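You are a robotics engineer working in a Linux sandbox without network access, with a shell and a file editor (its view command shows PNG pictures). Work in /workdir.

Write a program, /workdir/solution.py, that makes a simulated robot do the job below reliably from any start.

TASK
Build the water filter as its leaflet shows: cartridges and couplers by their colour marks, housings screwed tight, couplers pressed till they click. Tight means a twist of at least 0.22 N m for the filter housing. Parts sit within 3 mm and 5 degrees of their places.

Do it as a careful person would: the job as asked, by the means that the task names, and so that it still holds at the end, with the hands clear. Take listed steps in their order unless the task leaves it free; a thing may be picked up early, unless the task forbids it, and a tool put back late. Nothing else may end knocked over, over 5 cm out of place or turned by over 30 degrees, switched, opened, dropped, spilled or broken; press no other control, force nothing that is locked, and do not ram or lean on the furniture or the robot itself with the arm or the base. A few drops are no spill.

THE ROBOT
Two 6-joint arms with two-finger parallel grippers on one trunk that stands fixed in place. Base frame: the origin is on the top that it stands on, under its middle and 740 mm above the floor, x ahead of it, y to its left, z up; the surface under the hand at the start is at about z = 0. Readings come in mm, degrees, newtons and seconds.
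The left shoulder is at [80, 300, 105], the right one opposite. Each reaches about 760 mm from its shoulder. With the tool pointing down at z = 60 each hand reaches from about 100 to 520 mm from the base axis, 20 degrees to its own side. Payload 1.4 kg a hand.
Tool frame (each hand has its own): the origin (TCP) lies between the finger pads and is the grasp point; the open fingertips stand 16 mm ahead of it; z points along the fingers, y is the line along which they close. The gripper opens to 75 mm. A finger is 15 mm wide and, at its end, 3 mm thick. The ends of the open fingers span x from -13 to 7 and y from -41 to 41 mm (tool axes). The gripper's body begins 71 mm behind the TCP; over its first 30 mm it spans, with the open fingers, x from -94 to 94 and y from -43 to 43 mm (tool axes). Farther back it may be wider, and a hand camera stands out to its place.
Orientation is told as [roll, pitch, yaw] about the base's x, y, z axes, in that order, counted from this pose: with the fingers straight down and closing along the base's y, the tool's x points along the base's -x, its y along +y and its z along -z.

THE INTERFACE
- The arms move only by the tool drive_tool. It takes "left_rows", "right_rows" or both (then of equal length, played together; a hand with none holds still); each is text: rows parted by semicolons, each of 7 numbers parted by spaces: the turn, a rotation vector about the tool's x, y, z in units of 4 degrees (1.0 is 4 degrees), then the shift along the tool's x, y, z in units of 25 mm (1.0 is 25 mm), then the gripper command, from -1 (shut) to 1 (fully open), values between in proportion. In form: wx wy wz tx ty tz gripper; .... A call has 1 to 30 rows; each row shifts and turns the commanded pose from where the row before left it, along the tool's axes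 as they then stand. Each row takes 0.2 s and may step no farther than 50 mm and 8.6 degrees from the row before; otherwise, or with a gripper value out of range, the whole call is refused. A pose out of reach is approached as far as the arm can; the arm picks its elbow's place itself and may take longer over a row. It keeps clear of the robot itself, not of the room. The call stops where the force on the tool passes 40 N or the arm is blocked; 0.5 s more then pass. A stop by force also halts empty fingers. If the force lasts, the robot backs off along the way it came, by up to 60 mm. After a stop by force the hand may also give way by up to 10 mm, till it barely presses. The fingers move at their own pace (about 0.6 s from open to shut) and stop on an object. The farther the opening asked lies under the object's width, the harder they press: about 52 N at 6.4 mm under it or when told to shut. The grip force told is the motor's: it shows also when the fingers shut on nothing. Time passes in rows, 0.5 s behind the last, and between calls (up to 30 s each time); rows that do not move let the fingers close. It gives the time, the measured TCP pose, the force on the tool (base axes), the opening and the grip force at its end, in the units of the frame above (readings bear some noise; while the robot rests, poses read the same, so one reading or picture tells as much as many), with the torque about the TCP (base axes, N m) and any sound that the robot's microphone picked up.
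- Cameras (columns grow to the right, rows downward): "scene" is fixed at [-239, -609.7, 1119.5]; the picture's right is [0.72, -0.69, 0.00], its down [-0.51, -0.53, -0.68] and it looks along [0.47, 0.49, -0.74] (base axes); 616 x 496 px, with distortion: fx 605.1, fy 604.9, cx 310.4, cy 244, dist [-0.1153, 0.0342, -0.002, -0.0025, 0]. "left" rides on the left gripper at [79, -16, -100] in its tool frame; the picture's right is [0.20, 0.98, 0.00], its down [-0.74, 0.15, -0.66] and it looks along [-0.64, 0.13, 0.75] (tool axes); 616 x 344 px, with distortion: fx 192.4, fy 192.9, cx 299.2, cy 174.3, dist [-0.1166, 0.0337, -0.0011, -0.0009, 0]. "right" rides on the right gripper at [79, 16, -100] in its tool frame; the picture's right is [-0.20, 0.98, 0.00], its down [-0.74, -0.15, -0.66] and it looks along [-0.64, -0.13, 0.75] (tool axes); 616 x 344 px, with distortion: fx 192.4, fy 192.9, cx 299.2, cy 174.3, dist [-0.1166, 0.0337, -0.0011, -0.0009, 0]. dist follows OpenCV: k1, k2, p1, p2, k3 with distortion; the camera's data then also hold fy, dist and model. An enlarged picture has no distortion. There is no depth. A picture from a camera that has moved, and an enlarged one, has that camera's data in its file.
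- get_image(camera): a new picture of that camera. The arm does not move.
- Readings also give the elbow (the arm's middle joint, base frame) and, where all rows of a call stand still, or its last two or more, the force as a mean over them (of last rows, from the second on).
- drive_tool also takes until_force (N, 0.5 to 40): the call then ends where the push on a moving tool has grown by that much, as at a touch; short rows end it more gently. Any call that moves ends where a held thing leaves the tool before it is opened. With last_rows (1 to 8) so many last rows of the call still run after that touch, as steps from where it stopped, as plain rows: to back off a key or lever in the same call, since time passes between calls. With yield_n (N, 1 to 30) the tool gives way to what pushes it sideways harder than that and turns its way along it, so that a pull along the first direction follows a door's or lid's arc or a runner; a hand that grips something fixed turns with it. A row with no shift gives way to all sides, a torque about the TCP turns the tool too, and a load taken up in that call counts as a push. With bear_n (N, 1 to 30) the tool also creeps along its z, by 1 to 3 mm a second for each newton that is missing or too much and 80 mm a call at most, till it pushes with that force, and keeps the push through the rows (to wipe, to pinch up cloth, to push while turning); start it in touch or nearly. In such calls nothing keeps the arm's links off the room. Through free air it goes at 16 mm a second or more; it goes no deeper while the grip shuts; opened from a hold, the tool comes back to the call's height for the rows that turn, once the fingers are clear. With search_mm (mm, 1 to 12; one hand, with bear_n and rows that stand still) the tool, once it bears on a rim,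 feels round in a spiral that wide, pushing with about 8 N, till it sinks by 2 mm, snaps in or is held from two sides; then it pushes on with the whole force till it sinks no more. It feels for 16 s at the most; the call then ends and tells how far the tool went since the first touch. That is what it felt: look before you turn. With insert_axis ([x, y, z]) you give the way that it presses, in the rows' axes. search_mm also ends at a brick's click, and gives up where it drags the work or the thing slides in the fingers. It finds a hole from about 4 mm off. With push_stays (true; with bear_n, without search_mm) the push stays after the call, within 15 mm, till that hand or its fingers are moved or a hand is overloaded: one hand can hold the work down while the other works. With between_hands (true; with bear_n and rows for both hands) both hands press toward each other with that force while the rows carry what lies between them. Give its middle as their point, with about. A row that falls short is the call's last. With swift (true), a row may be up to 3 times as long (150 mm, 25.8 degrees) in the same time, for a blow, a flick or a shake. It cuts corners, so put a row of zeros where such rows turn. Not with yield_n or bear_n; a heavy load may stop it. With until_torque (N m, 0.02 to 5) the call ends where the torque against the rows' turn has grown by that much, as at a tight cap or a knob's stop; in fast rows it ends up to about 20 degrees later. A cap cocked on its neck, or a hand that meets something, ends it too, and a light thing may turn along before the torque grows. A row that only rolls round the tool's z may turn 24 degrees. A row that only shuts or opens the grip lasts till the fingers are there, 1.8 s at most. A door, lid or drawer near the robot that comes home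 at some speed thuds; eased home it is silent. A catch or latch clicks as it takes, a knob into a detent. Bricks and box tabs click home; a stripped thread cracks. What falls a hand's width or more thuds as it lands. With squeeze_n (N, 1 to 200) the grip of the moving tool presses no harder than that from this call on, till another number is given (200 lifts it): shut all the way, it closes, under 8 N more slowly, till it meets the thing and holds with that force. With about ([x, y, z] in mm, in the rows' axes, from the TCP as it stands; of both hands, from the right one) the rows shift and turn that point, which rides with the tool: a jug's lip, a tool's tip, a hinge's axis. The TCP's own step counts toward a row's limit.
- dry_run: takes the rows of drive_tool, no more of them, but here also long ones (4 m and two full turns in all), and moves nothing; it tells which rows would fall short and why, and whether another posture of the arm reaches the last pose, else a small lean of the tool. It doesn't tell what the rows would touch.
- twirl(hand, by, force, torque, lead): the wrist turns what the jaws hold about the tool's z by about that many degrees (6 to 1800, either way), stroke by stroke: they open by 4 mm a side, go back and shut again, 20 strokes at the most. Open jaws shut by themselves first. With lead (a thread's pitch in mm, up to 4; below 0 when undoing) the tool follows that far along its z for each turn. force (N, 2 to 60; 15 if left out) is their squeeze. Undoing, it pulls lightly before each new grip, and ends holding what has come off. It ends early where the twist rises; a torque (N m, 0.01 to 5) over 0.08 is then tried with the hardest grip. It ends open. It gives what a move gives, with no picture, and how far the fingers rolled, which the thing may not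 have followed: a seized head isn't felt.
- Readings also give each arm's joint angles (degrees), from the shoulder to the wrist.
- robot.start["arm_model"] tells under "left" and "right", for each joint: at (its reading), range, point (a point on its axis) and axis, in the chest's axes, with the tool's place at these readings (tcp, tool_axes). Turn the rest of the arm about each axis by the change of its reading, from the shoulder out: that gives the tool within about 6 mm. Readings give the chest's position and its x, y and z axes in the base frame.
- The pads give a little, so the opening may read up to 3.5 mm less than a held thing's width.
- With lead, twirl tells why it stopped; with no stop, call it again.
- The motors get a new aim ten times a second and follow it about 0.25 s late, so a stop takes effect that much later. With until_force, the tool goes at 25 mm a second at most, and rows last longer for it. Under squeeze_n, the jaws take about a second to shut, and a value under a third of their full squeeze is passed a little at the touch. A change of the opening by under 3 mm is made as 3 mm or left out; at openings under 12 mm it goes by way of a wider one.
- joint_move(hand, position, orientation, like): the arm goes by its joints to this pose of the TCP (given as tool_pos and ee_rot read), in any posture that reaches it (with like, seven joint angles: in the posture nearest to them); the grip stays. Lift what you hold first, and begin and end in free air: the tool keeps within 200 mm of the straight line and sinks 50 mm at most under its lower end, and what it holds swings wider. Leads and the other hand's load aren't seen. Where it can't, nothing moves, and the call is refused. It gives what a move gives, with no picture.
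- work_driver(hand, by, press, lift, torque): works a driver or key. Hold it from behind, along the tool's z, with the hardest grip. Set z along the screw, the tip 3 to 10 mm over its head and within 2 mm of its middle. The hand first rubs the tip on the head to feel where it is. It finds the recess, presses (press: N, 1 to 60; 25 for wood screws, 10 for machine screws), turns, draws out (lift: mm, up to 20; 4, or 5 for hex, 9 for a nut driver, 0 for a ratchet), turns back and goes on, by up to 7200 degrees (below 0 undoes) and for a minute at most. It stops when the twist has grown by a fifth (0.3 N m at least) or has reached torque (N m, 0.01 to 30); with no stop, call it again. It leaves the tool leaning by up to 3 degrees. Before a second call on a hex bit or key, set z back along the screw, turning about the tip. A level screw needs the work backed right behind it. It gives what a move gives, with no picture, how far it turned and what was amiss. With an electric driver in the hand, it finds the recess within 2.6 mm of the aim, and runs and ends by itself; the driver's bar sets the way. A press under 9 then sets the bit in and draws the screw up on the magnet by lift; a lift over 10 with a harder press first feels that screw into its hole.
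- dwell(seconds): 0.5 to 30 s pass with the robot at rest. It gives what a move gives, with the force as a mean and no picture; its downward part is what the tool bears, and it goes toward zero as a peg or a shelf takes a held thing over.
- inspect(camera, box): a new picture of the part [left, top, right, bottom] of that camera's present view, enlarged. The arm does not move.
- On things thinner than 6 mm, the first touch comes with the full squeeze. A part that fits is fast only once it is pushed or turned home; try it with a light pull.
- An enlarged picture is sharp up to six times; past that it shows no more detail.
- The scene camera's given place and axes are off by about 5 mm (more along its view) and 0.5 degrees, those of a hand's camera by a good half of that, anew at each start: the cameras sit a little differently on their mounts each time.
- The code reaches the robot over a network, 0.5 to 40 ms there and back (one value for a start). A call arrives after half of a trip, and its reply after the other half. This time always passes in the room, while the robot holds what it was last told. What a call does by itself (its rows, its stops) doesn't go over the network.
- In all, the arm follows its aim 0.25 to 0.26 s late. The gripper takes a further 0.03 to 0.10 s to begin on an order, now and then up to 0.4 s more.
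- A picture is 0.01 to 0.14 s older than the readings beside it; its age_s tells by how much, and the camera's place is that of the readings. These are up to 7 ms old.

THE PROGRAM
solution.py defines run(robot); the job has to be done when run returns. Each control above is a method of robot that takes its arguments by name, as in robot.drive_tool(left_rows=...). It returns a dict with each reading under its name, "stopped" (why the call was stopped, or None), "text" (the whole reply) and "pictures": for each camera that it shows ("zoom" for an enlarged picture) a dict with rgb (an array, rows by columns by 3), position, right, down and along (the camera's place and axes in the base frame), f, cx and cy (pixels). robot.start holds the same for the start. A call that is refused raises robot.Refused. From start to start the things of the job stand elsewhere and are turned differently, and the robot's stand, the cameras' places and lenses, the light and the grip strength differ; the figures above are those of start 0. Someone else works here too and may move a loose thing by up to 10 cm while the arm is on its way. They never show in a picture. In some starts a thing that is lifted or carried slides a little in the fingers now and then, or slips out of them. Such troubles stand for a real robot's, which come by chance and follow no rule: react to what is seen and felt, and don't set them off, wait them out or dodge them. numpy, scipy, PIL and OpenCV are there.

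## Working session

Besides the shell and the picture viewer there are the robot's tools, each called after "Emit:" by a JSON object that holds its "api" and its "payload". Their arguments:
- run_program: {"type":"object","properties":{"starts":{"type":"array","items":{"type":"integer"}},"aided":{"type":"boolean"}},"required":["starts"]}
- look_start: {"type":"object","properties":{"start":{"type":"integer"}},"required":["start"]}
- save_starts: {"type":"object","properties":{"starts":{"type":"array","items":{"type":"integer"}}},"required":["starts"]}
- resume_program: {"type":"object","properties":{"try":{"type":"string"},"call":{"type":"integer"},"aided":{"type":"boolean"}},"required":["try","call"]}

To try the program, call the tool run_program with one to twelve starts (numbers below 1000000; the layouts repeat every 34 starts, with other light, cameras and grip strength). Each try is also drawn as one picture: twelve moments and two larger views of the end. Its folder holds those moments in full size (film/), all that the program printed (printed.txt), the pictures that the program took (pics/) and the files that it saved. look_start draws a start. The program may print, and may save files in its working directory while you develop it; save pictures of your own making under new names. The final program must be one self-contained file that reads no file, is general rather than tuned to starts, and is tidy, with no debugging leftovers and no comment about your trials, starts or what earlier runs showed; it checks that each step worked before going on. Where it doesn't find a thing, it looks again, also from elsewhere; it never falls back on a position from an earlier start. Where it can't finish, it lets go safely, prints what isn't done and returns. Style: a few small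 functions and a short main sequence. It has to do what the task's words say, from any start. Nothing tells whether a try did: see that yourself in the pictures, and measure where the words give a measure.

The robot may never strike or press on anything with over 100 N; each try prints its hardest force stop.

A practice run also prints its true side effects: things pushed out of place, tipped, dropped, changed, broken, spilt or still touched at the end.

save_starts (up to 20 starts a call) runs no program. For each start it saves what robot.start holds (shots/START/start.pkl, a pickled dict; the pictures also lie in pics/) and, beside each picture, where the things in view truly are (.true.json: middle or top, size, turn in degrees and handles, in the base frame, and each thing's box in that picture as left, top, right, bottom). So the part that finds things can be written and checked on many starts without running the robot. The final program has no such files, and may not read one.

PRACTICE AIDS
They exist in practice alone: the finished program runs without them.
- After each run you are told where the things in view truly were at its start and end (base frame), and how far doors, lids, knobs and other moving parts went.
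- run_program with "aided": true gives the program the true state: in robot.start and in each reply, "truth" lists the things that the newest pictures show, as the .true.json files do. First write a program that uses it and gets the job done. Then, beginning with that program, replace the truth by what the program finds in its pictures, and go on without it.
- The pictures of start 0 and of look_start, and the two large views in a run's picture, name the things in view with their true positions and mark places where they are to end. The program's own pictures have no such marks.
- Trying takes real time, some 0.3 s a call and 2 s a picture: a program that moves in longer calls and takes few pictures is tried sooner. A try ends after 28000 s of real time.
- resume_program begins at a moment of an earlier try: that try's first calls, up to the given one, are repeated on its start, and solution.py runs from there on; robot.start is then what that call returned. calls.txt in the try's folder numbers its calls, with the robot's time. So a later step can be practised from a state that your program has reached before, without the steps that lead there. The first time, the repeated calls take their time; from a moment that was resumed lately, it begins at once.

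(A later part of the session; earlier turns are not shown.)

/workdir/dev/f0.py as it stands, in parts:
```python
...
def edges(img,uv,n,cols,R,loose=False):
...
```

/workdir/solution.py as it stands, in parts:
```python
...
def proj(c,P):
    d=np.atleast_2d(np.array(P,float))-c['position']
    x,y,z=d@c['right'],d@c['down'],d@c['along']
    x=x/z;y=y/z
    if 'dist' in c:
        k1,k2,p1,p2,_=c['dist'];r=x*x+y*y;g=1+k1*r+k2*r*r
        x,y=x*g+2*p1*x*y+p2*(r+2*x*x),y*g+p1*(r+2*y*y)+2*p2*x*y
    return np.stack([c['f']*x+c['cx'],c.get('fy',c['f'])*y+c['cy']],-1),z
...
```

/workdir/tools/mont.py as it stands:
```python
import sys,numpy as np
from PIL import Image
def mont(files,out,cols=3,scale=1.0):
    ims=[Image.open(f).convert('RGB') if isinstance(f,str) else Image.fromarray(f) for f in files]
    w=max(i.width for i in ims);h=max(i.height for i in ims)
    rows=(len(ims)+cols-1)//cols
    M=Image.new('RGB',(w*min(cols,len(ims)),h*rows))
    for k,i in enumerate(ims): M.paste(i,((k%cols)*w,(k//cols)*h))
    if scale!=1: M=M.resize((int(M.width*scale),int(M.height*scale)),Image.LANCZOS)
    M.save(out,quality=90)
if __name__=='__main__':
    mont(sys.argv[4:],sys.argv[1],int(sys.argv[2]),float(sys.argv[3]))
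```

```bash
cd /workdir; mkdir -p src
cat > src/1_geometry.py <<'E'
"""Builds the water filter: seal rings, cartridges, housings, couplers.

Things are found by fitting the outlines of simple solids to the pictures. The
arms are calibrated against the filter base, and every grasp and insertion is
aimed from a close look of the hand's own camera. Units: mm, degrees, N.
"""
import itertools

import cv2
import numpy as np
from numpy.linalg import inv, norm
from scipy.ndimage import map_coordinates
from scipy.optimize import least_squares
from scipy.spatial import ConvexHull
from scipy.spatial.transform import Rotation


class Trouble(Exception):
    """A step did not work out."""


# ---------------------------------------------------------------- geometry

def pose(axes, origin=(0, 0, 0)):
    T = np.eye(4)
    T[:3, :3], T[:3, 3] = axes, origin
    return T


def shift(x=0, y=0, z=0):
    return pose(np.eye(3), (x, y, z))


def turn(x=0, y=0, z=0):
    return pose(Rotation.from_rotvec((x, y, z), degrees=True).as_matrix())


def twist(v):
    return shift(*v[:3]) @ turn(*v[3:])


def around(point, motion):
    return shift(*point) @ motion @ shift(*np.negative(point))


def apply(T, points):
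    return np.asarray(points, float) @ T[:3, :3].T + T[:3, 3]


def unit(v):
    return v / np.maximum(norm(v, axis=-1, keepdims=True), 1e-9)


def gap(A, B):
    """Shift and rotation vector from pose A to pose B."""
    rotation = Rotation.from_matrix(B[:3, :3] @ A[:3, :3].T)
    return np.r_[B[:3, 3] - A[:3, 3], rotation.as_rotvec(degrees=True)]


def line(A, B, steps):
    """Poses from just after A to B."""
    return [around(A[:3, 3], twist(gap(A, B) * t)) @ A for t in np.arange(1, steps + 1) / steps]


def lean(A, B):
    """Angle between the z axes of two poses."""
    return np.degrees(np.arccos(np.clip(A[:3, 2] @ B[:3, 2], -1, 1)))


def circle(count):
    angle = np.arange(count) * 2 * np.pi / count
    return np.c_[np.cos(angle), np.sin(angle), 0 * angle]


def spaced(a, b, spacing):
    count = int(np.clip(norm(b - a) / spacing, 1, 150))
    return a + np.outer((np.arange(count) + 0.5) / count, b - a)


class Tube:
    """A cylinder along z, solid or hollow."""

    def __init__(self, z0, z1, outer, colour=None, inner=0, x=0, y=0):
        self.z0, self.z1, self.outer, self.inner, self.colour = z0, z1, outer, inner, colour
        self.at = np.array([x, y, 0.0])
        self.points = np.vstack([self.at + outer * circle(12) + (0, 0, z) for z in (z0, z1)])

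    def silhouette(self, eye, spacing):
        """Rows of point, tangent and outward direction."""
        eye, rows = eye - self.at, []
        for radius, side in [(self.outer, 1), (self.inner, -1)][:1 + (self.inner > 0)]:
            out = circle(int(np.clip(2 * np.pi * radius / spacing, 10, 150)))
            for z, up in ((self.z0, -1), (self.z1, 1)):
                u = out[(side * (out @ eye - radius) > 0) != ((eye[2] - z) * up > 0)]
                rows.append(np.c_[self.at + radius * u + (0, 0, z), -u[:, 1], u[:, 0], u[:, 2], side * u + (0, 0, up)])
        for side in (-1, 1) if norm(eye[:2]) > self.outer else ():
            angle = np.arctan2(eye[1], eye[0]) + side * np.arccos(self.outer / norm(eye[:2]))
            u = np.array([np.cos(angle), np.sin(angle), 0])
            foot = self.at + self.outer * u
            points = spaced(foot + (0, 0, self.z0), foot + (0, 0, self.z1), spacing)
            rows.append(np.c_[points, np.tile([0, 0, 1, *u], (len(points), 1))])
        return np.vstack(rows)

    def hides(self, points, eye, slack=0.3):
        p, d = points - self.at, eye - points + 1e-9
        ends = (self.z0 + slack - p[:, 2]) / d[:, 2], (self.z1 - slack - p[:, 2]) / d[:, 2]
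        first, last = np.maximum(np.minimum(*ends), 0), np.minimum(np.maximum(*ends), 1)
        nearest = np.clip(-(p * d)[:, :2].sum(1) / (d * d)[:, :2].sum(1), first, last)
        a, b, c = (np.hypot(p[:, 0] + t * d[:, 0], p[:, 1] + t * d[:, 1]) for t in (nearest, first, last))
        return (first < last) & (a < self.outer - slack) & (np.maximum(b, c) > self.inner + slack)

    def distance(self, points):
        x, y, z = (points - self.at).T
        side, end = np.hypot(x, y) - self.outer, np.maximum(self.z0 - z, z - self.z1)
        return np.where((side > 0) & (end > 0), np.hypot(side, end), np.maximum(side, end))


class Hull:
    """A convex solid."""

    def __init__(self, points, colour=None):
        hull = ConvexHull(points)
        self.points, self.colour, self.facets = hull.points, colour, hull.equations
        self.planes = np.unique(hull.equations.round(5), axis=0)
        self.edges = np.array([(i, j, *np.delete(hull.simplices[i], k))
                               for (i, k), j in np.ndenumerate(hull.neighbors) if i < j])

    def silhouette(self, eye, spacing):
        front, rows = self.facets @ np.r_[eye, 1] > 0, [np.zeros((0, 9))]
        for i, j, a, b in self.edges[front[self.edges[:, 0]] != front[self.edges[:, 1]]]:
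            a, b = self.points[[a, b]]
            points = spaced(a, b, spacing)
            out = self.facets[i, :3] + self.facets[j, :3]
            rows.append(np.c_[points, np.tile([*unit(b - a), *out], (len(points), 1))])
        return np.vstack(rows)

    def hides(self, points, eye, slack=0.3):
        rate = (eye - points) @ self.planes[:, :3].T + 1e-9
        t = -(points @ self.planes[:, :3].T + self.planes[:, 3] + slack) / rate
        return np.where(rate < 0, t, 0).max(1).clip(0) < np.where(rate > 0, t, 1).min(1).clip(None, 1)

    def distance(self, points):
        return (points @ self.planes[:, :3].T + self.planes[:, 3]).max(1)


def box(xs, ys, zs, colour=None, bevel=0):
    corners = np.array(list(itertools.product(xs, ys, zs)), float)
    inward = np.sign(corners.mean(0) - corners) * bevel
    return Hull(np.vstack([corners + inward * keep for keep in 1 - np.eye(3)]) if bevel else corners, colour)


class Thing:
    """A rigid group of solids, with its pose once it is known."""

    def __init__(self, name, solids, T=None):
        self.name, self.solids, self.T = name, solids, T
        self.points = np.vstack([s.points for s in solids])
        self.middle = (self.points.min(0) + self.points.max(0)) / 2
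        self.size = norm(self.points - self.middle, axis=1).max()

    def at(self, T):
        """A copy in another pose."""
        other = object.__new__(type(self))
        other.__dict__.update(self.__dict__, T=T)
        return other

    @property
    def centre(self):
        return apply(self.T, self.middle)

    @property
    def cloud(self):
        return apply(self.T, self.points)

    def distance(self, points):
        local = apply(inv(self.T), points)
        return np.min([s.distance(local) for s in self.solids], axis=0)

    def hides(self, points, eye, colour=None):
        """Which lines from the points to the eye cross a solid (of that colour)?"""
        hidden = np.zeros(len(points), bool)
        near = norm(np.cross(unit(points - eye), self.centre - eye), axis=1) < self.size * 1.05
        if near.any():
            back = inv(self.T)
            local, eye = apply(back, points[near]), apply(back, eye)
            for solid in self.solids:
                if colour in (None, solid.colour):
                    hidden[near] |= solid.hides(local, eye)
        return hidden


E
cat > src/2_things.py <<'E'
# -------------------------------------------------------------- the things

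BOARD_TOP = 9
BASE_TOP = 40.5
SOCKETS = {'white': -85, 'black': 0, 'orange': 85}      # along the base, by colour mark
NIPPLES = {'blue': -148, 'red': 148}
RESTS = (-85, 0, 85)


class Part(Thing):
    """A loose round part; z runs from its lower end up its axis."""

    def __init__(self, kind, colour, solids):
        super().__init__(f'{colour} {kind}', solids)
        self.kind, self.colour = kind, colour
        self.radius, self.length = self.points[:, 0].max(), self.points[:, 2].max()
        self.seat = None

    @property
    def upright(self):
        return self.T[2, 2] > 0.9


def make_parts():
    rings = [Part('ring', 'black', [Tube(0.2, 2.8, 28.5, 'black', 25)]) for _ in SOCKETS]
    cartridges = [Part('cartridge', c, [Tube(0, 5, 19, c), Tube(5, 90, 18.2, c), Tube(90, 95, 19, c, 6.5)])
                  for c in SOCKETS]
    housings = [Part('housing', 'white', [Tube(0, 14, 28.3, 'white', 25), Tube(14, 98, 28, 'glass', 27.9),
                                          Tube(98, 104, 28.4, 'white'), Tube(104, 110, 23, 'white'),
                                          Tube(110, 128, 18.3, 'white')]) for _ in SOCKETS]
    couplers = [Part('coupler', c, [Tube(0, 22, 12.4, c), Tube(22, 33, 10.5, 'grey'), Tube(36, 53, 5.5, 'brass')])
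                for c in NIPPLES]
    return rings + cartridges + housings + couplers


def make_base():
    """x runs from the blue nipple to the red one; z = 0 is the top face."""
    solids = [box((-168, 168), (-48, 48), (-30, 0), 'steel', 1.7)]
    for colour, x in SOCKETS.items():
        solids += [Tube(0, 11.7, 24.3, 'white', 21, x), Tube(0, 18.5, 5.45, 'white', 0, x),
                   box((x - 22, x + 22), (-44, -34), (0, 0.2), colour)]
    for colour, x in NIPPLES.items():
        solids += [Tube(0, 3.7, 13, colour, 0, x), Tube(3.7, 22.7, 5.75, 'brass', 0, x)]
    return Thing('base', solids)


def make_board():
    """x runs along the board, y away from the robot."""
    return Thing('board', [box((-410, 410), (-168, 168), (0, BOARD_TOP), 'wood', 0.7)])


def make_fittings():
    """The mat, the ring rests and the pegs on the board."""
    solids = [box((-178, 178), (-33, 83), (BOARD_TOP, 11))]
    solids += [box((x - 30, x + 30), (-117, -93), (BOARD_TOP, 21)) for x in RESTS]
    solids += [Tube(BOARD_TOP, 24, 5, None, 0, x, y) for x, y in ((-255, 10), (-170, -105))]
    return Thing('fittings', solids)


def make_leaflet():
    """Its face, in the board's axes."""
    return Thing('leaflet', [Hull([(x, y + d, z) for x in (-210, 210) for y, z in ((0, 0), (120, 265))
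                                   for d in (0, 3)], 'white')])


E
cat > src/3_vision.py <<'E'
# ------------------------------------------------------------------ vision

WOOD = np.array([170.0, 140.0, 96.0])
HUES = {'white': ((.345, .335, .32), .06), 'grey': ((.34, .33, .33), .05), 'wood': ((.42, .345, .235), .065),
        'orange': ((.59, .35, .06), .14), 'brass': ((.55, .385, .065), .14), 'red': ((.72, .15, .13), .22),
        'blue': ((.10, .28, .62), .16), 'steel': ((.25, .335, .415), .08)}


def soft_step(x):
    return 0.5 + 0.5 * np.tanh(x)


def likeness(colour, rgb):
    """How much pixels look like a colour, from 0 to 1."""
    bright = rgb.mean(-1)
    if colour == 'black':
        tint = rgb.max(-1) - rgb.min(-1)
        return soft_step((65 - bright - 1.2 * tint) / 25)
    hue, tolerance = HUES[colour]
    off = norm(rgb / (3 * bright[..., None] + 1) - np.float32(hue), axis=-1)
    level = np.clip((bright - 45) / 170, 0, 1) if colour == 'white' else soft_step((bright - 35) / 12)
    return soft_step((tolerance - off) / (0.4 * tolerance)) * level


def colour_gain(rgb):
    """Factors that bring the board in a picture to its usual colour."""
    pixels = rgb.reshape(-1, 3).astype(np.float32)
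    r, g, b = np.log(pixels + 6).T
    wooden = (r - b > 0.35) & (r - b < 0.9) & (r - g > 0.05) & (g - b > 0.2) & (pixels[:, 0] > 70)
    return WOOD / np.median(pixels[wooden], axis=0) if wooden.mean() > 0.02 else np.ones(3)


def camera_pose(picture):
    axes = np.c_[picture['right'], picture['down'], picture['along']]
    return pose(Rotation.from_matrix(axes).as_matrix(), picture['position'])


class View:
    """A picture without distortion, its camera's pose, and what stands in front."""

    def __init__(self, rgb, f, centre, T, screens=()):
        self.rgb, self.f, self.middle, self.T, self.screens = rgb, f, np.array(centre), T, list(screens)
        self.eye, self.maps = T[:3, 3], {}

    def project(self, points):
        local = (points - self.eye) @ self.T[:3, :3]
        return local[..., :2] / np.maximum(local[..., 2:], 1) * self.f + self.middle

    def ray(self, pixel):
        return self.T[:3, :3] @ np.r_[(pixel - self.middle) / self.f, 1]

    def shows(self, pixels, border=3):
        return ((pixels > border) & (pixels < np.array(self.rgb.shape[1::-1]) - 1 - border)).all(-1)

    def scale(self, point):
        """mm per pixel at a point."""
        return max((point - self.eye) @ self.T[:3, 2], 30) / self.f

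    def shrunk(self, factor):
        if factor > 0.9:
            return self
        rgb = cv2.resize(self.rgb, None, fx=factor, fy=factor, interpolation=cv2.INTER_AREA)
        return View(rgb, self.f * factor, (self.middle + 0.5) * factor - 0.5, self.T, self.screens)

    def edge_maps(self, colour):
        """For 16 outward directions, how well each pixel suits an outline of that colour."""
        if colour not in self.maps:
            like = cv2.GaussianBlur(likeness(colour, self.rgb), (0, 0), 0.7)
            dy, dx = np.gradient(like)
            size = np.hypot(dx, dy) + 1e-6
            maps = [np.maximum(-(dx * c + dy * s) / size, 0) ** 6 * size / (size + 0.05) for c, s, _ in circle(16)]
            self.maps[colour] = np.array([cv2.GaussianBlur(cv2.dilate(m.astype('f4'), np.ones((3, 3))), (0, 0), 0.8)
                                          for m in maps])
        return self.maps[colour]


def outline(view, thing, others=(), step=4):
    """The outline that should be visible: points, pixels, outward normals, colours."""
    eye = apply(inv(thing.T), view.eye)
    solids = [s for s in thing.solids if s.colour not in (None, 'glass')]
    rows = [s.silhouette(eye, step * norm(eye - s.points.mean(0)) / view.f) for s in solids]
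    colours = np.repeat([s.colour for s in solids], [len(r) for r in rows])
    rows, axes = np.vstack(rows), thing.T[:3, :3].T
    points, along, out = apply(thing.T, rows[:, :3]), rows[:, 3:6] @ axes, rows[:, 6:] @ axes
    out = unit(np.cross(along, points - view.eye)) * np.sign((np.cross(along, points - view.eye) * out).sum(1))[:, None]
    pixels = view.project(points)
    normals = unit(view.project(points + 0.01 * along) - pixels)[:, ::-1] * (1, -1)
    normals *= np.sign(((view.project(points + 0.01 * out) - pixels) * normals).sum(1))[:, None]
    keep = view.shows(pixels) & ((points - view.eye) @ view.T[:3, 2] > 20)
    behind = view.eye + 4 * (points + out * max(0.8, 1.5 * view.scale(thing.centre)) - view.eye)
    for other in (thing, *others):
        keep[keep] = ~other.hides(points[keep], view.eye)
        for colour in {s.colour for s in other.solids} & set(colours):
            same = keep & (colours == colour)
            keep[same] = ~other.hides(behind[same], view.eye, colour)
    return points[keep], pixels[keep], normals[keep], colours[keep]


def match_edges(view, pixels, normals, colours, reach):
    """For each outline pixel: how far off the likeliest edge lies, and its strength."""
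    steps = np.arange(-reach - 3, reach + 4)
    probe = pixels[:, None] + normals[:, None] * steps[:, None]
    across = normals[:, None, ::-1] * (1, -1)
    rgb = sum(cv2.remap(view.rgb, np.float32(probe + k * across), None, cv2.INTER_LINEAR,
                        borderMode=cv2.BORDER_REPLICATE) for k in (-1, 0, 1)) / 3
    slope, like = norm(np.gradient(rgb, axis=1), axis=2), np.zeros(rgb.shape[:2])
    for colour in set(colours):
        like[colours == colour] = likeness(colour, rgb[colours == colour])
    before, here, after = slope[:, 2:-4], slope[:, 3:-3], slope[:, 4:-2]
    inside, outside = like[:, 1:-5], like[:, 5:-1]
    strength = here / (here + 4) * np.clip(3 * (inside - outside) / (inside + 0.2), 0, 1)
    strength *= here >= np.maximum(before, after)
    best = np.arange(len(pixels)), (strength * np.exp(-0.5 * (steps[3:-3] / reach) ** 2)).argmax(1)
    bend = before[best] - 2 * here[best] + after[best] - 1e-6
    return steps[3:-3][best[1]] + np.clip(0.5 * (before - after)[best] / bend, -0.5, 0.5), strength[best]


def fit(view, thing, spread, others=(), reaches=(10, 7, 5, 3, 2, 2)):
    """Refines a thing's pose within a spread (x, y, z, three turns); gives it and a score from 0 to 1."""
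    x, centre, start, prior = np.zeros(6), thing.centre, thing.T, 1 / np.square(np.array(spread, float))
    for reach in reaches:
        points, pixels, normals, colours = outline(view, thing, [*others, *view.screens])
        if len(points) < 12:
            return thing, 0
        offsets, strength = match_edges(view, pixels, normals, colours, reach)
        local = apply(inv(thing.T), points)
        for _ in range(3):
            points = apply(thing.T, local)
            now = view.project(points)
            errors = ((now - pixels) * normals).sum(1) - offsets
            depth = (points - view.eye) @ view.T[:3, 2]
            slope = np.c_[normals * view.f, -((now - view.middle) * normals).sum(1)] / depth[:, None] @ view.T[:3, :3].T
            J = np.c_[slope, np.radians(np.cross(points - thing.centre, slope))]
            weights = strength / (1 + (2 * errors / reach) ** 2) ** 2
            x -= np.linalg.solve(J.T * weights @ J + np.diag(prior), J.T @ (weights * errors) + prior * x)
            thing = thing.at(around(centre, twist(x)) @ start)
    return thing, (strength * np.exp(-0.5 * (errors / 1.2) ** 2)).sum() / (len(errors) + 15)


def slide(view, thing, reach, others=()):
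    """Slides a thing level, by up to reach, to where its outline suits best; gives the score and the thing."""
    _, pixels, normals, colours = outline(view, thing, others, max(2, thing.size / view.scale(thing.centre) / 14))
    if len(pixels) < 10:
        return 0, thing
    span = int(reach / view.scale(thing.centre)) + 1
    steps = np.arange(-span, span + 1)
    height, width = view.rgb.shape[:2]
    columns = np.clip(np.rint(pixels[:, :1]).astype(int) + steps, 0, width - 1)
    rows = np.clip(np.rint(pixels[:, 1:]).astype(int) + steps, 0, height - 1)
    ways = np.rint(np.arctan2(normals[:, 1], normals[:, 0]) * 8 / np.pi).astype(int) % 16
    votes = sum(view.edge_maps(c)[w].take(r, 0).take(k, 1) for c, w, r, k in zip(colours, ways, rows, columns))
    row, column = np.unravel_index(votes.argmax(), votes.shape)
    ray = view.ray(view.project(thing.centre) + steps[[column, row]])
    place = view.eye + ray * (thing.centre[2] - view.eye[2]) / min(ray[2], -0.05)
    return votes.max() / (len(pixels) + 8), thing.at(shift(*place - thing.centre) @ thing.T)


def best_slides(view, guesses, reach, others=(), pixel=2.0):
    coarse = view.shrunk(np.median([view.scale(g.centre) for g in guesses]) / pixel)
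    return sorted((slide(coarse, g, reach, others) for g in guesses), key=lambda found: -found[0])


def search(view, guesses, reach, spread, others=(), tries=4):
    """The best fit that starts from any of the guesses; gives the thing and its score."""
    pixel = np.clip(guesses[0].size / 35, 0.9, 2.5)
    starts = best_slides(view, guesses, reach, [*others, *view.screens] if len(guesses) < 10 else (), pixel)[:tries]
    fits = []
    for _, thing in starts:
        coarse = view.shrunk(1.5 * view.scale(thing.centre) / pixel)
        thing, _ = fit(coarse, thing, spread, others, (7, 5, 4, 3))
        fits.append(fit(view, thing, spread, others, (6, 4, 3, 2, 2)))
    return max(fits, key=lambda found: found[1])


def standing(part, x, y, floor):
    return part.at(shift(x, y, floor))


def lying(part, x, y, floor, heading):
    return part.at(shift(x, y, floor + part.radius) @ turn(z=heading) @ turn(y=90) @ shift(z=-part.length / 2))


E
cat > tools/build.sh <<'E'
#!/bin/bash
cd /workdir; cat src/*.py "$@" > solution.py; cat src/*.py > dev/lib.py
E
chmod +x tools/build.sh; tools/build.sh
cat > dev/dbg.py <<'E'
import sys,pickle,glob,time,os
sys.path+=['/workdir/dev','/workdir/tools']
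from lib import *
from mont import mont
np.set_printoptions(precision=2,suppress=True,linewidth=170)
def mkview(c,gain=1,corr=np.eye(4)): return View(np.float32(c['rgb']*gain),c['f'],(c['cx'],c['cy']),corr@camera_pose(c))
def draw(view,things,others=(),txt='',z=1):
    im=cv2.resize(np.clip(view.rgb,0,255).astype('u1'),None,fx=z,fy=z,interpolation=cv2.INTER_CUBIC)
    for t in things:
        p,u,n,c=outline(view,t,[*others,*view.screens])
        if len(u)==0: continue
        d,w=match_edges(view,u,n,c,2)
        for a,b,e in zip(u,w,d): cv2.circle(im,(int((a[0]+.5)*z),int((a[1]+.5)*z)),1,(0,255,0) if b>.3 and abs(e)<1.5 else (255,0,255),-1)
    cv2.putText(im,txt,(4,20),0,.7,(255,255,0),2)
    return im
E
cat > dev/b1.py <<'E'
from dbg import *
parts=make_parts(); K={'filter housing':parts[6],'sediment cartridge':parts[3],'carbon cartridge':parts[4],'resin cartridge':parts[5],'inlet coupler':parts[9],'outlet coupler':parts[10]}
ims=[];out=[]
for f in sorted(glob.glob('runs/008*/log.pkl')):
    sc,truth,tiles,close=pickle.load(open(f,'rb')); g=colour_gain(sc['rgb']); s=''
    for t,c in close:
        if t['name'] not in K: continue
        v=mkview(c,g); p=K[t['name']]; x,y,_=t['centre']; t0=time.time()
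        th,score=search(v,[standing(p,x,y,9)]+[lying(p,x,y,9,a) for a in range(0,360,12)],25,(20,20,3,4,4,20))
        s+=f" {p.name[:1]}{p.kind[:3]} {score:.2f} {norm((th.centre-t['centre'])[:2]):.0f} {lean(th.T,np.eye(4))-t['tilt']:.0f};"
        ims.append((score,draw(v,[th],txt=f'{score:.2f}'))); out.append((v,th,score))
    print(f[9:16],s,round(time.time()-t0,1))
pickle.dump(out,open('/tmp/b1.pkl','wb'))
ims.sort(key=lambda a:a[0]); mont([i for s,i in ims[:12]],'pics/a.jpg',4,.7)
E
python3 dev/b1.py
```

```text
start14  wcar 0.75 1 1; bcar 0.74 1 1; ocar 0.67 2 1; whou 0.62 8 0; whou 0.63 10 0; whou 0.62 9 0; bcou 0.41 8 2; rcou 0.51 7 0; 0.3
start21  wcar 0.44 31 90; bcar 0.39 34 95; ocar 0.52 11 0; whou 0.56 11 -1; whou 0.64 10 -0; whou 0.57 10 0; bcou 0.38 9 -2; rcou 0.28 11 -3; 0.3
start23  wcar 0.52 4 0; bcar 0.51 4 0; ocar 0.54 4 0; whou 0.69 5 0; whou 0.67 6 0; whou 0.62 4 0; bcou 0.47 7 0; rcou 0.47 4 0; 0.2
start27  wcar 0.39 40 93; bcar 0.53 18 1; ocar 0.37 18 2; whou 0.43 17 1; whou 0.61 11 0; whou 0.50 15 1; bcou 0.28 14 -0; rcou 0.43 16 -0; 0.2
start28  wcar 0.50 14 1; bcar 0.27 61 93; ocar 0.53 15 1; whou 0.63 11 -0; whou 0.70 12 -0; whou 0.57 14 1; bcou 0.40 13 0; rcou 0.46 19 -1; 0.3
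start33  wcar 0.55 21 0; bcar 0.47 22 1; ocar 0.35 35 89; whou 0.67 17 0; whou 0.72 15 0; whou 0.57 16 0; bcou 0.39 16 -2; rcou 0.59 19 1; 0.3
start7/  wcar 0.45 39 99; bcar 0.43 21 2; ocar 0.34 39 93; whou 0.65 16 -1; whou 0.73 15 -1; whou 0.68 17 -0; bcou 0.42 20 -1; rcou 0.43 19 1; 0.2
start8/  wcar 0.34 39 98; bcar 0.32 46 101; whou 0.30 8 -2; whou 0.64 7 -0; whou 0.42 8 1; bcou 0.42 8 1; rcou 0.40 14 0; 0.2
```

```bash
cd /workdir; ls; wc -l src/*.py dev/*.py; ls runs
```

```text
dev
pics
runs
shots
solution.py
src
start0
tools
  191 src/1_geometry.py
   65 src/2_things.py
  182 src/3_vision.py
   20 dev/a1.py
   18 dev/a2.py
   18 dev/a3.py
   19 dev/a4.py
   25 dev/a5.py
   23 dev/a6.py
   14 dev/b1.py
   15 dev/dbg.py
   41 dev/e1.py
   47 dev/e2.py
   22 dev/e3.py
   30 dev/e4.py
  115 dev/f0.py
   57 dev/k0.py
  438 dev/lib.py
 1340 total
003_start3
004_start4
005_start3
006_start3
007_start3
008_start14
008_start21
008_start23
008_start27
008_start28
008_start33
008_start7
008_start8
009_start3
009_start5
010_start5
011_start3
012_start3
```

```bash
cd /workdir; cat src/1_geometry.py src/2_things.py
```

```text
"""Builds the water filter: seal rings, cartridges, housings, couplers.

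Things are found by fitting the outlines of simple solids to the pictures. The
arms are calibrated against the filter base, and every grasp and insertion is
aimed from a close look of the hand's own camera. Units: mm, degrees, N.
"""
import itertools

import cv2
import numpy as np
from numpy.linalg import inv, norm
from scipy.ndimage import map_coordinates
from scipy.optimize import least_squares
from scipy.spatial import ConvexHull
from scipy.spatial.transform import Rotation


class Trouble(Exception):
    """A step did not work out."""


# ---------------------------------------------------------------- geometry

def pose(axes, origin=(0, 0, 0)):
    T = np.eye(4)
    T[:3, :3], T[:3, 3] = axes, origin
    return T


def shift(x=0, y=0, z=0):
    return pose(np.eye(3), (x, y, z))


def turn(x=0, y=0, z=0):
    return pose(Rotation.from_rotvec((x, y, z), degrees=True).as_matrix())


def twist(v):
    return shift(*v[:3]) @ turn(*v[3:])


def around(point, motion):
    return shift(*point) @ motion @ shift(*np.negative(point))


def apply(T, points):
    return np.asarray(points, float) @ T[:3, :3].T + T[:3, 3]


def unit(v):
    return v / np.maximum(norm(v, axis=-1, keepdims=True), 1e-9)


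def gap(A, B):
    """Shift and rotation vector from pose A to pose B."""
    rotation = Rotation.from_matrix(B[:3, :3] @ A[:3, :3].T)
    return np.r_[B[:3, 3] - A[:3, 3], rotation.as_rotvec(degrees=True)]


def line(A, B, steps):
    """Poses from just after A to B."""
    return [around(A[:3, 3], twist(gap(A, B) * t)) @ A for t in np.arange(1, steps + 1) / steps]


def lean(A, B):
    """Angle between the z axes of two poses."""
    return np.degrees(np.arccos(np.clip(A[:3, 2] @ B[:3, 2], -1, 1)))


def circle(count):
    angle = np.arange(count) * 2 * np.pi / count
    return np.c_[np.cos(angle), np.sin(angle), 0 * angle]


def spaced(a, b, spacing):
    count = int(np.clip(norm(b - a) / spacing, 1, 150))
    return a + np.outer((np.arange(count) + 0.5) / count, b - a)


class Tube:
    """A cylinder along z, solid or hollow."""

    def __init__(self, z0, z1, outer, colour=None, inner=0, x=0, y=0):
        self.z0, self.z1, self.outer, self.inner, self.colour = z0, z1, outer, inner, colour
        self.at = np.array([x, y, 0.0])
        self.points = np.vstack([self.at + outer * circle(12) + (0, 0, z) for z in (z0, z1)])

    def silhouette(self, eye, spacing):
        """Rows of point, tangent and outward direction."""
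        eye, rows = eye - self.at, []
        for radius, side in [(self.outer, 1), (self.inner, -1)][:1 + (self.inner > 0)]:
            out = circle(int(np.clip(2 * np.pi * radius / spacing, 10, 150)))
            for z, up in ((self.z0, -1), (self.z1, 1)):
                u = out[(side * (out @ eye - radius) > 0) != ((eye[2] - z) * up > 0)]
                rows.append(np.c_[self.at + radius * u + (0, 0, z), -u[:, 1], u[:, 0], u[:, 2], side * u + (0, 0, up)])
        for side in (-1, 1) if norm(eye[:2]) > self.outer else ():
            angle = np.arctan2(eye[1], eye[0]) + side * np.arccos(self.outer / norm(eye[:2]))
            u = np.array([np.cos(angle), np.sin(angle), 0])
            foot = self.at + self.outer * u
            points = spaced(foot + (0, 0, self.z0), foot + (0, 0, self.z1), spacing)
            rows.append(np.c_[points, np.tile([0, 0, 1, *u], (len(points), 1))])
        return np.vstack(rows)

    def hides(self, points, eye, slack=0.3):
        p, d = points - self.at, eye - points + 1e-9
        ends = (self.z0 + slack - p[:, 2]) / d[:, 2], (self.z1 - slack - p[:, 2]) / d[:, 2]
        first, last = np.maximum(np.minimum(*ends), 0), np.minimum(np.maximum(*ends), 1)
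        nearest = np.clip(-(p * d)[:, :2].sum(1) / (d * d)[:, :2].sum(1), first, last)
        a, b, c = (np.hypot(p[:, 0] + t * d[:, 0], p[:, 1] + t * d[:, 1]) for t in (nearest, first, last))
        return (first < last) & (a < self.outer - slack) & (np.maximum(b, c) > self.inner + slack)

    def distance(self, points):
        x, y, z = (points - self.at).T
        side, end = np.hypot(x, y) - self.outer, np.maximum(self.z0 - z, z - self.z1)
        return np.where((side > 0) & (end > 0), np.hypot(side, end), np.maximum(side, end))


class Hull:
    """A convex solid."""

    def __init__(self, points, colour=None):
        hull = ConvexHull(points)
        self.points, self.colour, self.facets = hull.points, colour, hull.equations
        self.planes = np.unique(hull.equations.round(5), axis=0)
        self.edges = np.array([(i, j, *np.delete(hull.simplices[i], k))
                               for (i, k), j in np.ndenumerate(hull.neighbors) if i < j])

    def silhouette(self, eye, spacing):
        front, rows = self.facets @ np.r_[eye, 1] > 0, [np.zeros((0, 9))]
        for i, j, a, b in self.edges[front[self.edges[:, 0]] != front[self.edges[:, 1]]]:
            a, b = self.points[[a, b]]
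            points = spaced(a, b, spacing)
            out = self.facets[i, :3] + self.facets[j, :3]
            rows.append(np.c_[points, np.tile([*unit(b - a), *out], (len(points), 1))])
        return np.vstack(rows)

    def hides(self, points, eye, slack=0.3):
        rate = (eye - points) @ self.planes[:, :3].T + 1e-9
        t = -(points @ self.planes[:, :3].T + self.planes[:, 3] + slack) / rate
        return np.where(rate < 0, t, 0).max(1).clip(0) < np.where(rate > 0, t, 1).min(1).clip(None, 1)

    def distance(self, points):
        return (points @ self.planes[:, :3].T + self.planes[:, 3]).max(1)


def box(xs, ys, zs, colour=None, bevel=0):
    corners = np.array(list(itertools.product(xs, ys, zs)), float)
    inward = np.sign(corners.mean(0) - corners) * bevel
    return Hull(np.vstack([corners + inward * keep for keep in 1 - np.eye(3)]) if bevel else corners, colour)


class Thing:
    """A rigid group of solids, with its pose once it is known."""

    def __init__(self, name, solids, T=None):
        self.name, self.solids, self.T = name, solids, T
        self.points = np.vstack([s.points for s in solids])
        self.middle = (self.points.min(0) + self.points.max(0)) / 2
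        self.size = norm(self.points - self.middle, axis=1).max()

    def at(self, T):
        """A copy in another pose."""
        other = object.__new__(type(self))
        other.__dict__.update(self.__dict__, T=T)
        return other

    @property
    def centre(self):
        return apply(self.T, self.middle)

    @property
    def cloud(self):
        return apply(self.T, self.points)

    def distance(self, points):
        local = apply(inv(self.T), points)
        return np.min([s.distance(local) for s in self.solids], axis=0)

    def hides(self, points, eye, colour=None):
        """Which lines from the points to the eye cross a solid (of that colour)?"""
        hidden = np.zeros(len(points), bool)
        near = norm(np.cross(unit(points - eye), self.centre - eye), axis=1) < self.size * 1.05
        if near.any():
            back = inv(self.T)
            local, eye = apply(back, points[near]), apply(back, eye)
            for solid in self.solids:
                if colour in (None, solid.colour):
                    hidden[near] |= solid.hides(local, eye)
        return hidden


# -------------------------------------------------------------- the things

BOARD_TOP = 9
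BASE_TOP = 40.5
SOCKETS = {'white': -85, 'black': 0, 'orange': 85}      # along the base, by colour mark
NIPPLES = {'blue': -148, 'red': 148}
RESTS = (-85, 0, 85)


class Part(Thing):
    """A loose round part; z runs from its lower end up its axis."""

    def __init__(self, kind, colour, solids):
        super().__init__(f'{colour} {kind}', solids)
        self.kind, self.colour = kind, colour
        self.radius, self.length = self.points[:, 0].max(), self.points[:, 2].max()
        self.seat = None

    @property
    def upright(self):
        return self.T[2, 2] > 0.9


def make_parts():
    rings = [Part('ring', 'black', [Tube(0.2, 2.8, 28.5, 'black', 25)]) for _ in SOCKETS]
    cartridges = [Part('cartridge', c, [Tube(0, 5, 19, c), Tube(5, 90, 18.2, c), Tube(90, 95, 19, c, 6.5)])
                  for c in SOCKETS]
    housings = [Part('housing', 'white', [Tube(0, 14, 28.3, 'white', 25), Tube(14, 98, 28, 'glass', 27.9),
                                          Tube(98, 104, 28.4, 'white'), Tube(104, 110, 23, 'white'),
                                          Tube(110, 128, 18.3, 'white')]) for _ in SOCKETS]
    couplers = [Part('coupler', c, [Tube(0, 22, 12.4, c), Tube(22, 33, 10.5, 'grey'), Tube(36, 53, 5.5, 'brass')])
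                for c in NIPPLES]
    return rings + cartridges + housings + couplers


def make_base():
    """x runs from the blue nipple to the red one; z = 0 is the top face."""
    solids = [box((-168, 168), (-48, 48), (-30, 0), 'steel', 1.7)]
    for colour, x in SOCKETS.items():
        solids += [Tube(0, 11.7, 24.3, 'white', 21, x), Tube(0, 18.5, 5.45, 'white', 0, x),
                   box((x - 22, x + 22), (-44, -34), (0, 0.2), colour)]
    for colour, x in NIPPLES.items():
        solids += [Tube(0, 3.7, 13, colour, 0, x), Tube(3.7, 22.7, 5.75, 'brass', 0, x)]
    return Thing('base', solids)


def make_board():
    """x runs along the board, y away from the robot."""
    return Thing('board', [box((-410, 410), (-168, 168), (0, BOARD_TOP), 'wood', 0.7)])


def make_fittings():
    """The mat, the ring rests and the pegs on the board."""
    solids = [box((-178, 178), (-33, 83), (BOARD_TOP, 11))]
    solids += [box((x - 30, x + 30), (-117, -93), (BOARD_TOP, 21)) for x in RESTS]
    solids += [Tube(BOARD_TOP, 24, 5, None, 0, x, y) for x, y in ((-255, 10), (-170, -105))]
    return Thing('fittings', solids)


def make_leaflet():
    """Its face, in the board's axes."""
    return Thing('leaflet', [Hull([(x, y + d, z) for x in (-210, 210) for y, z in ((0, 0), (120, 265))
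                                   for d in (0, 3)], 'white')])
```

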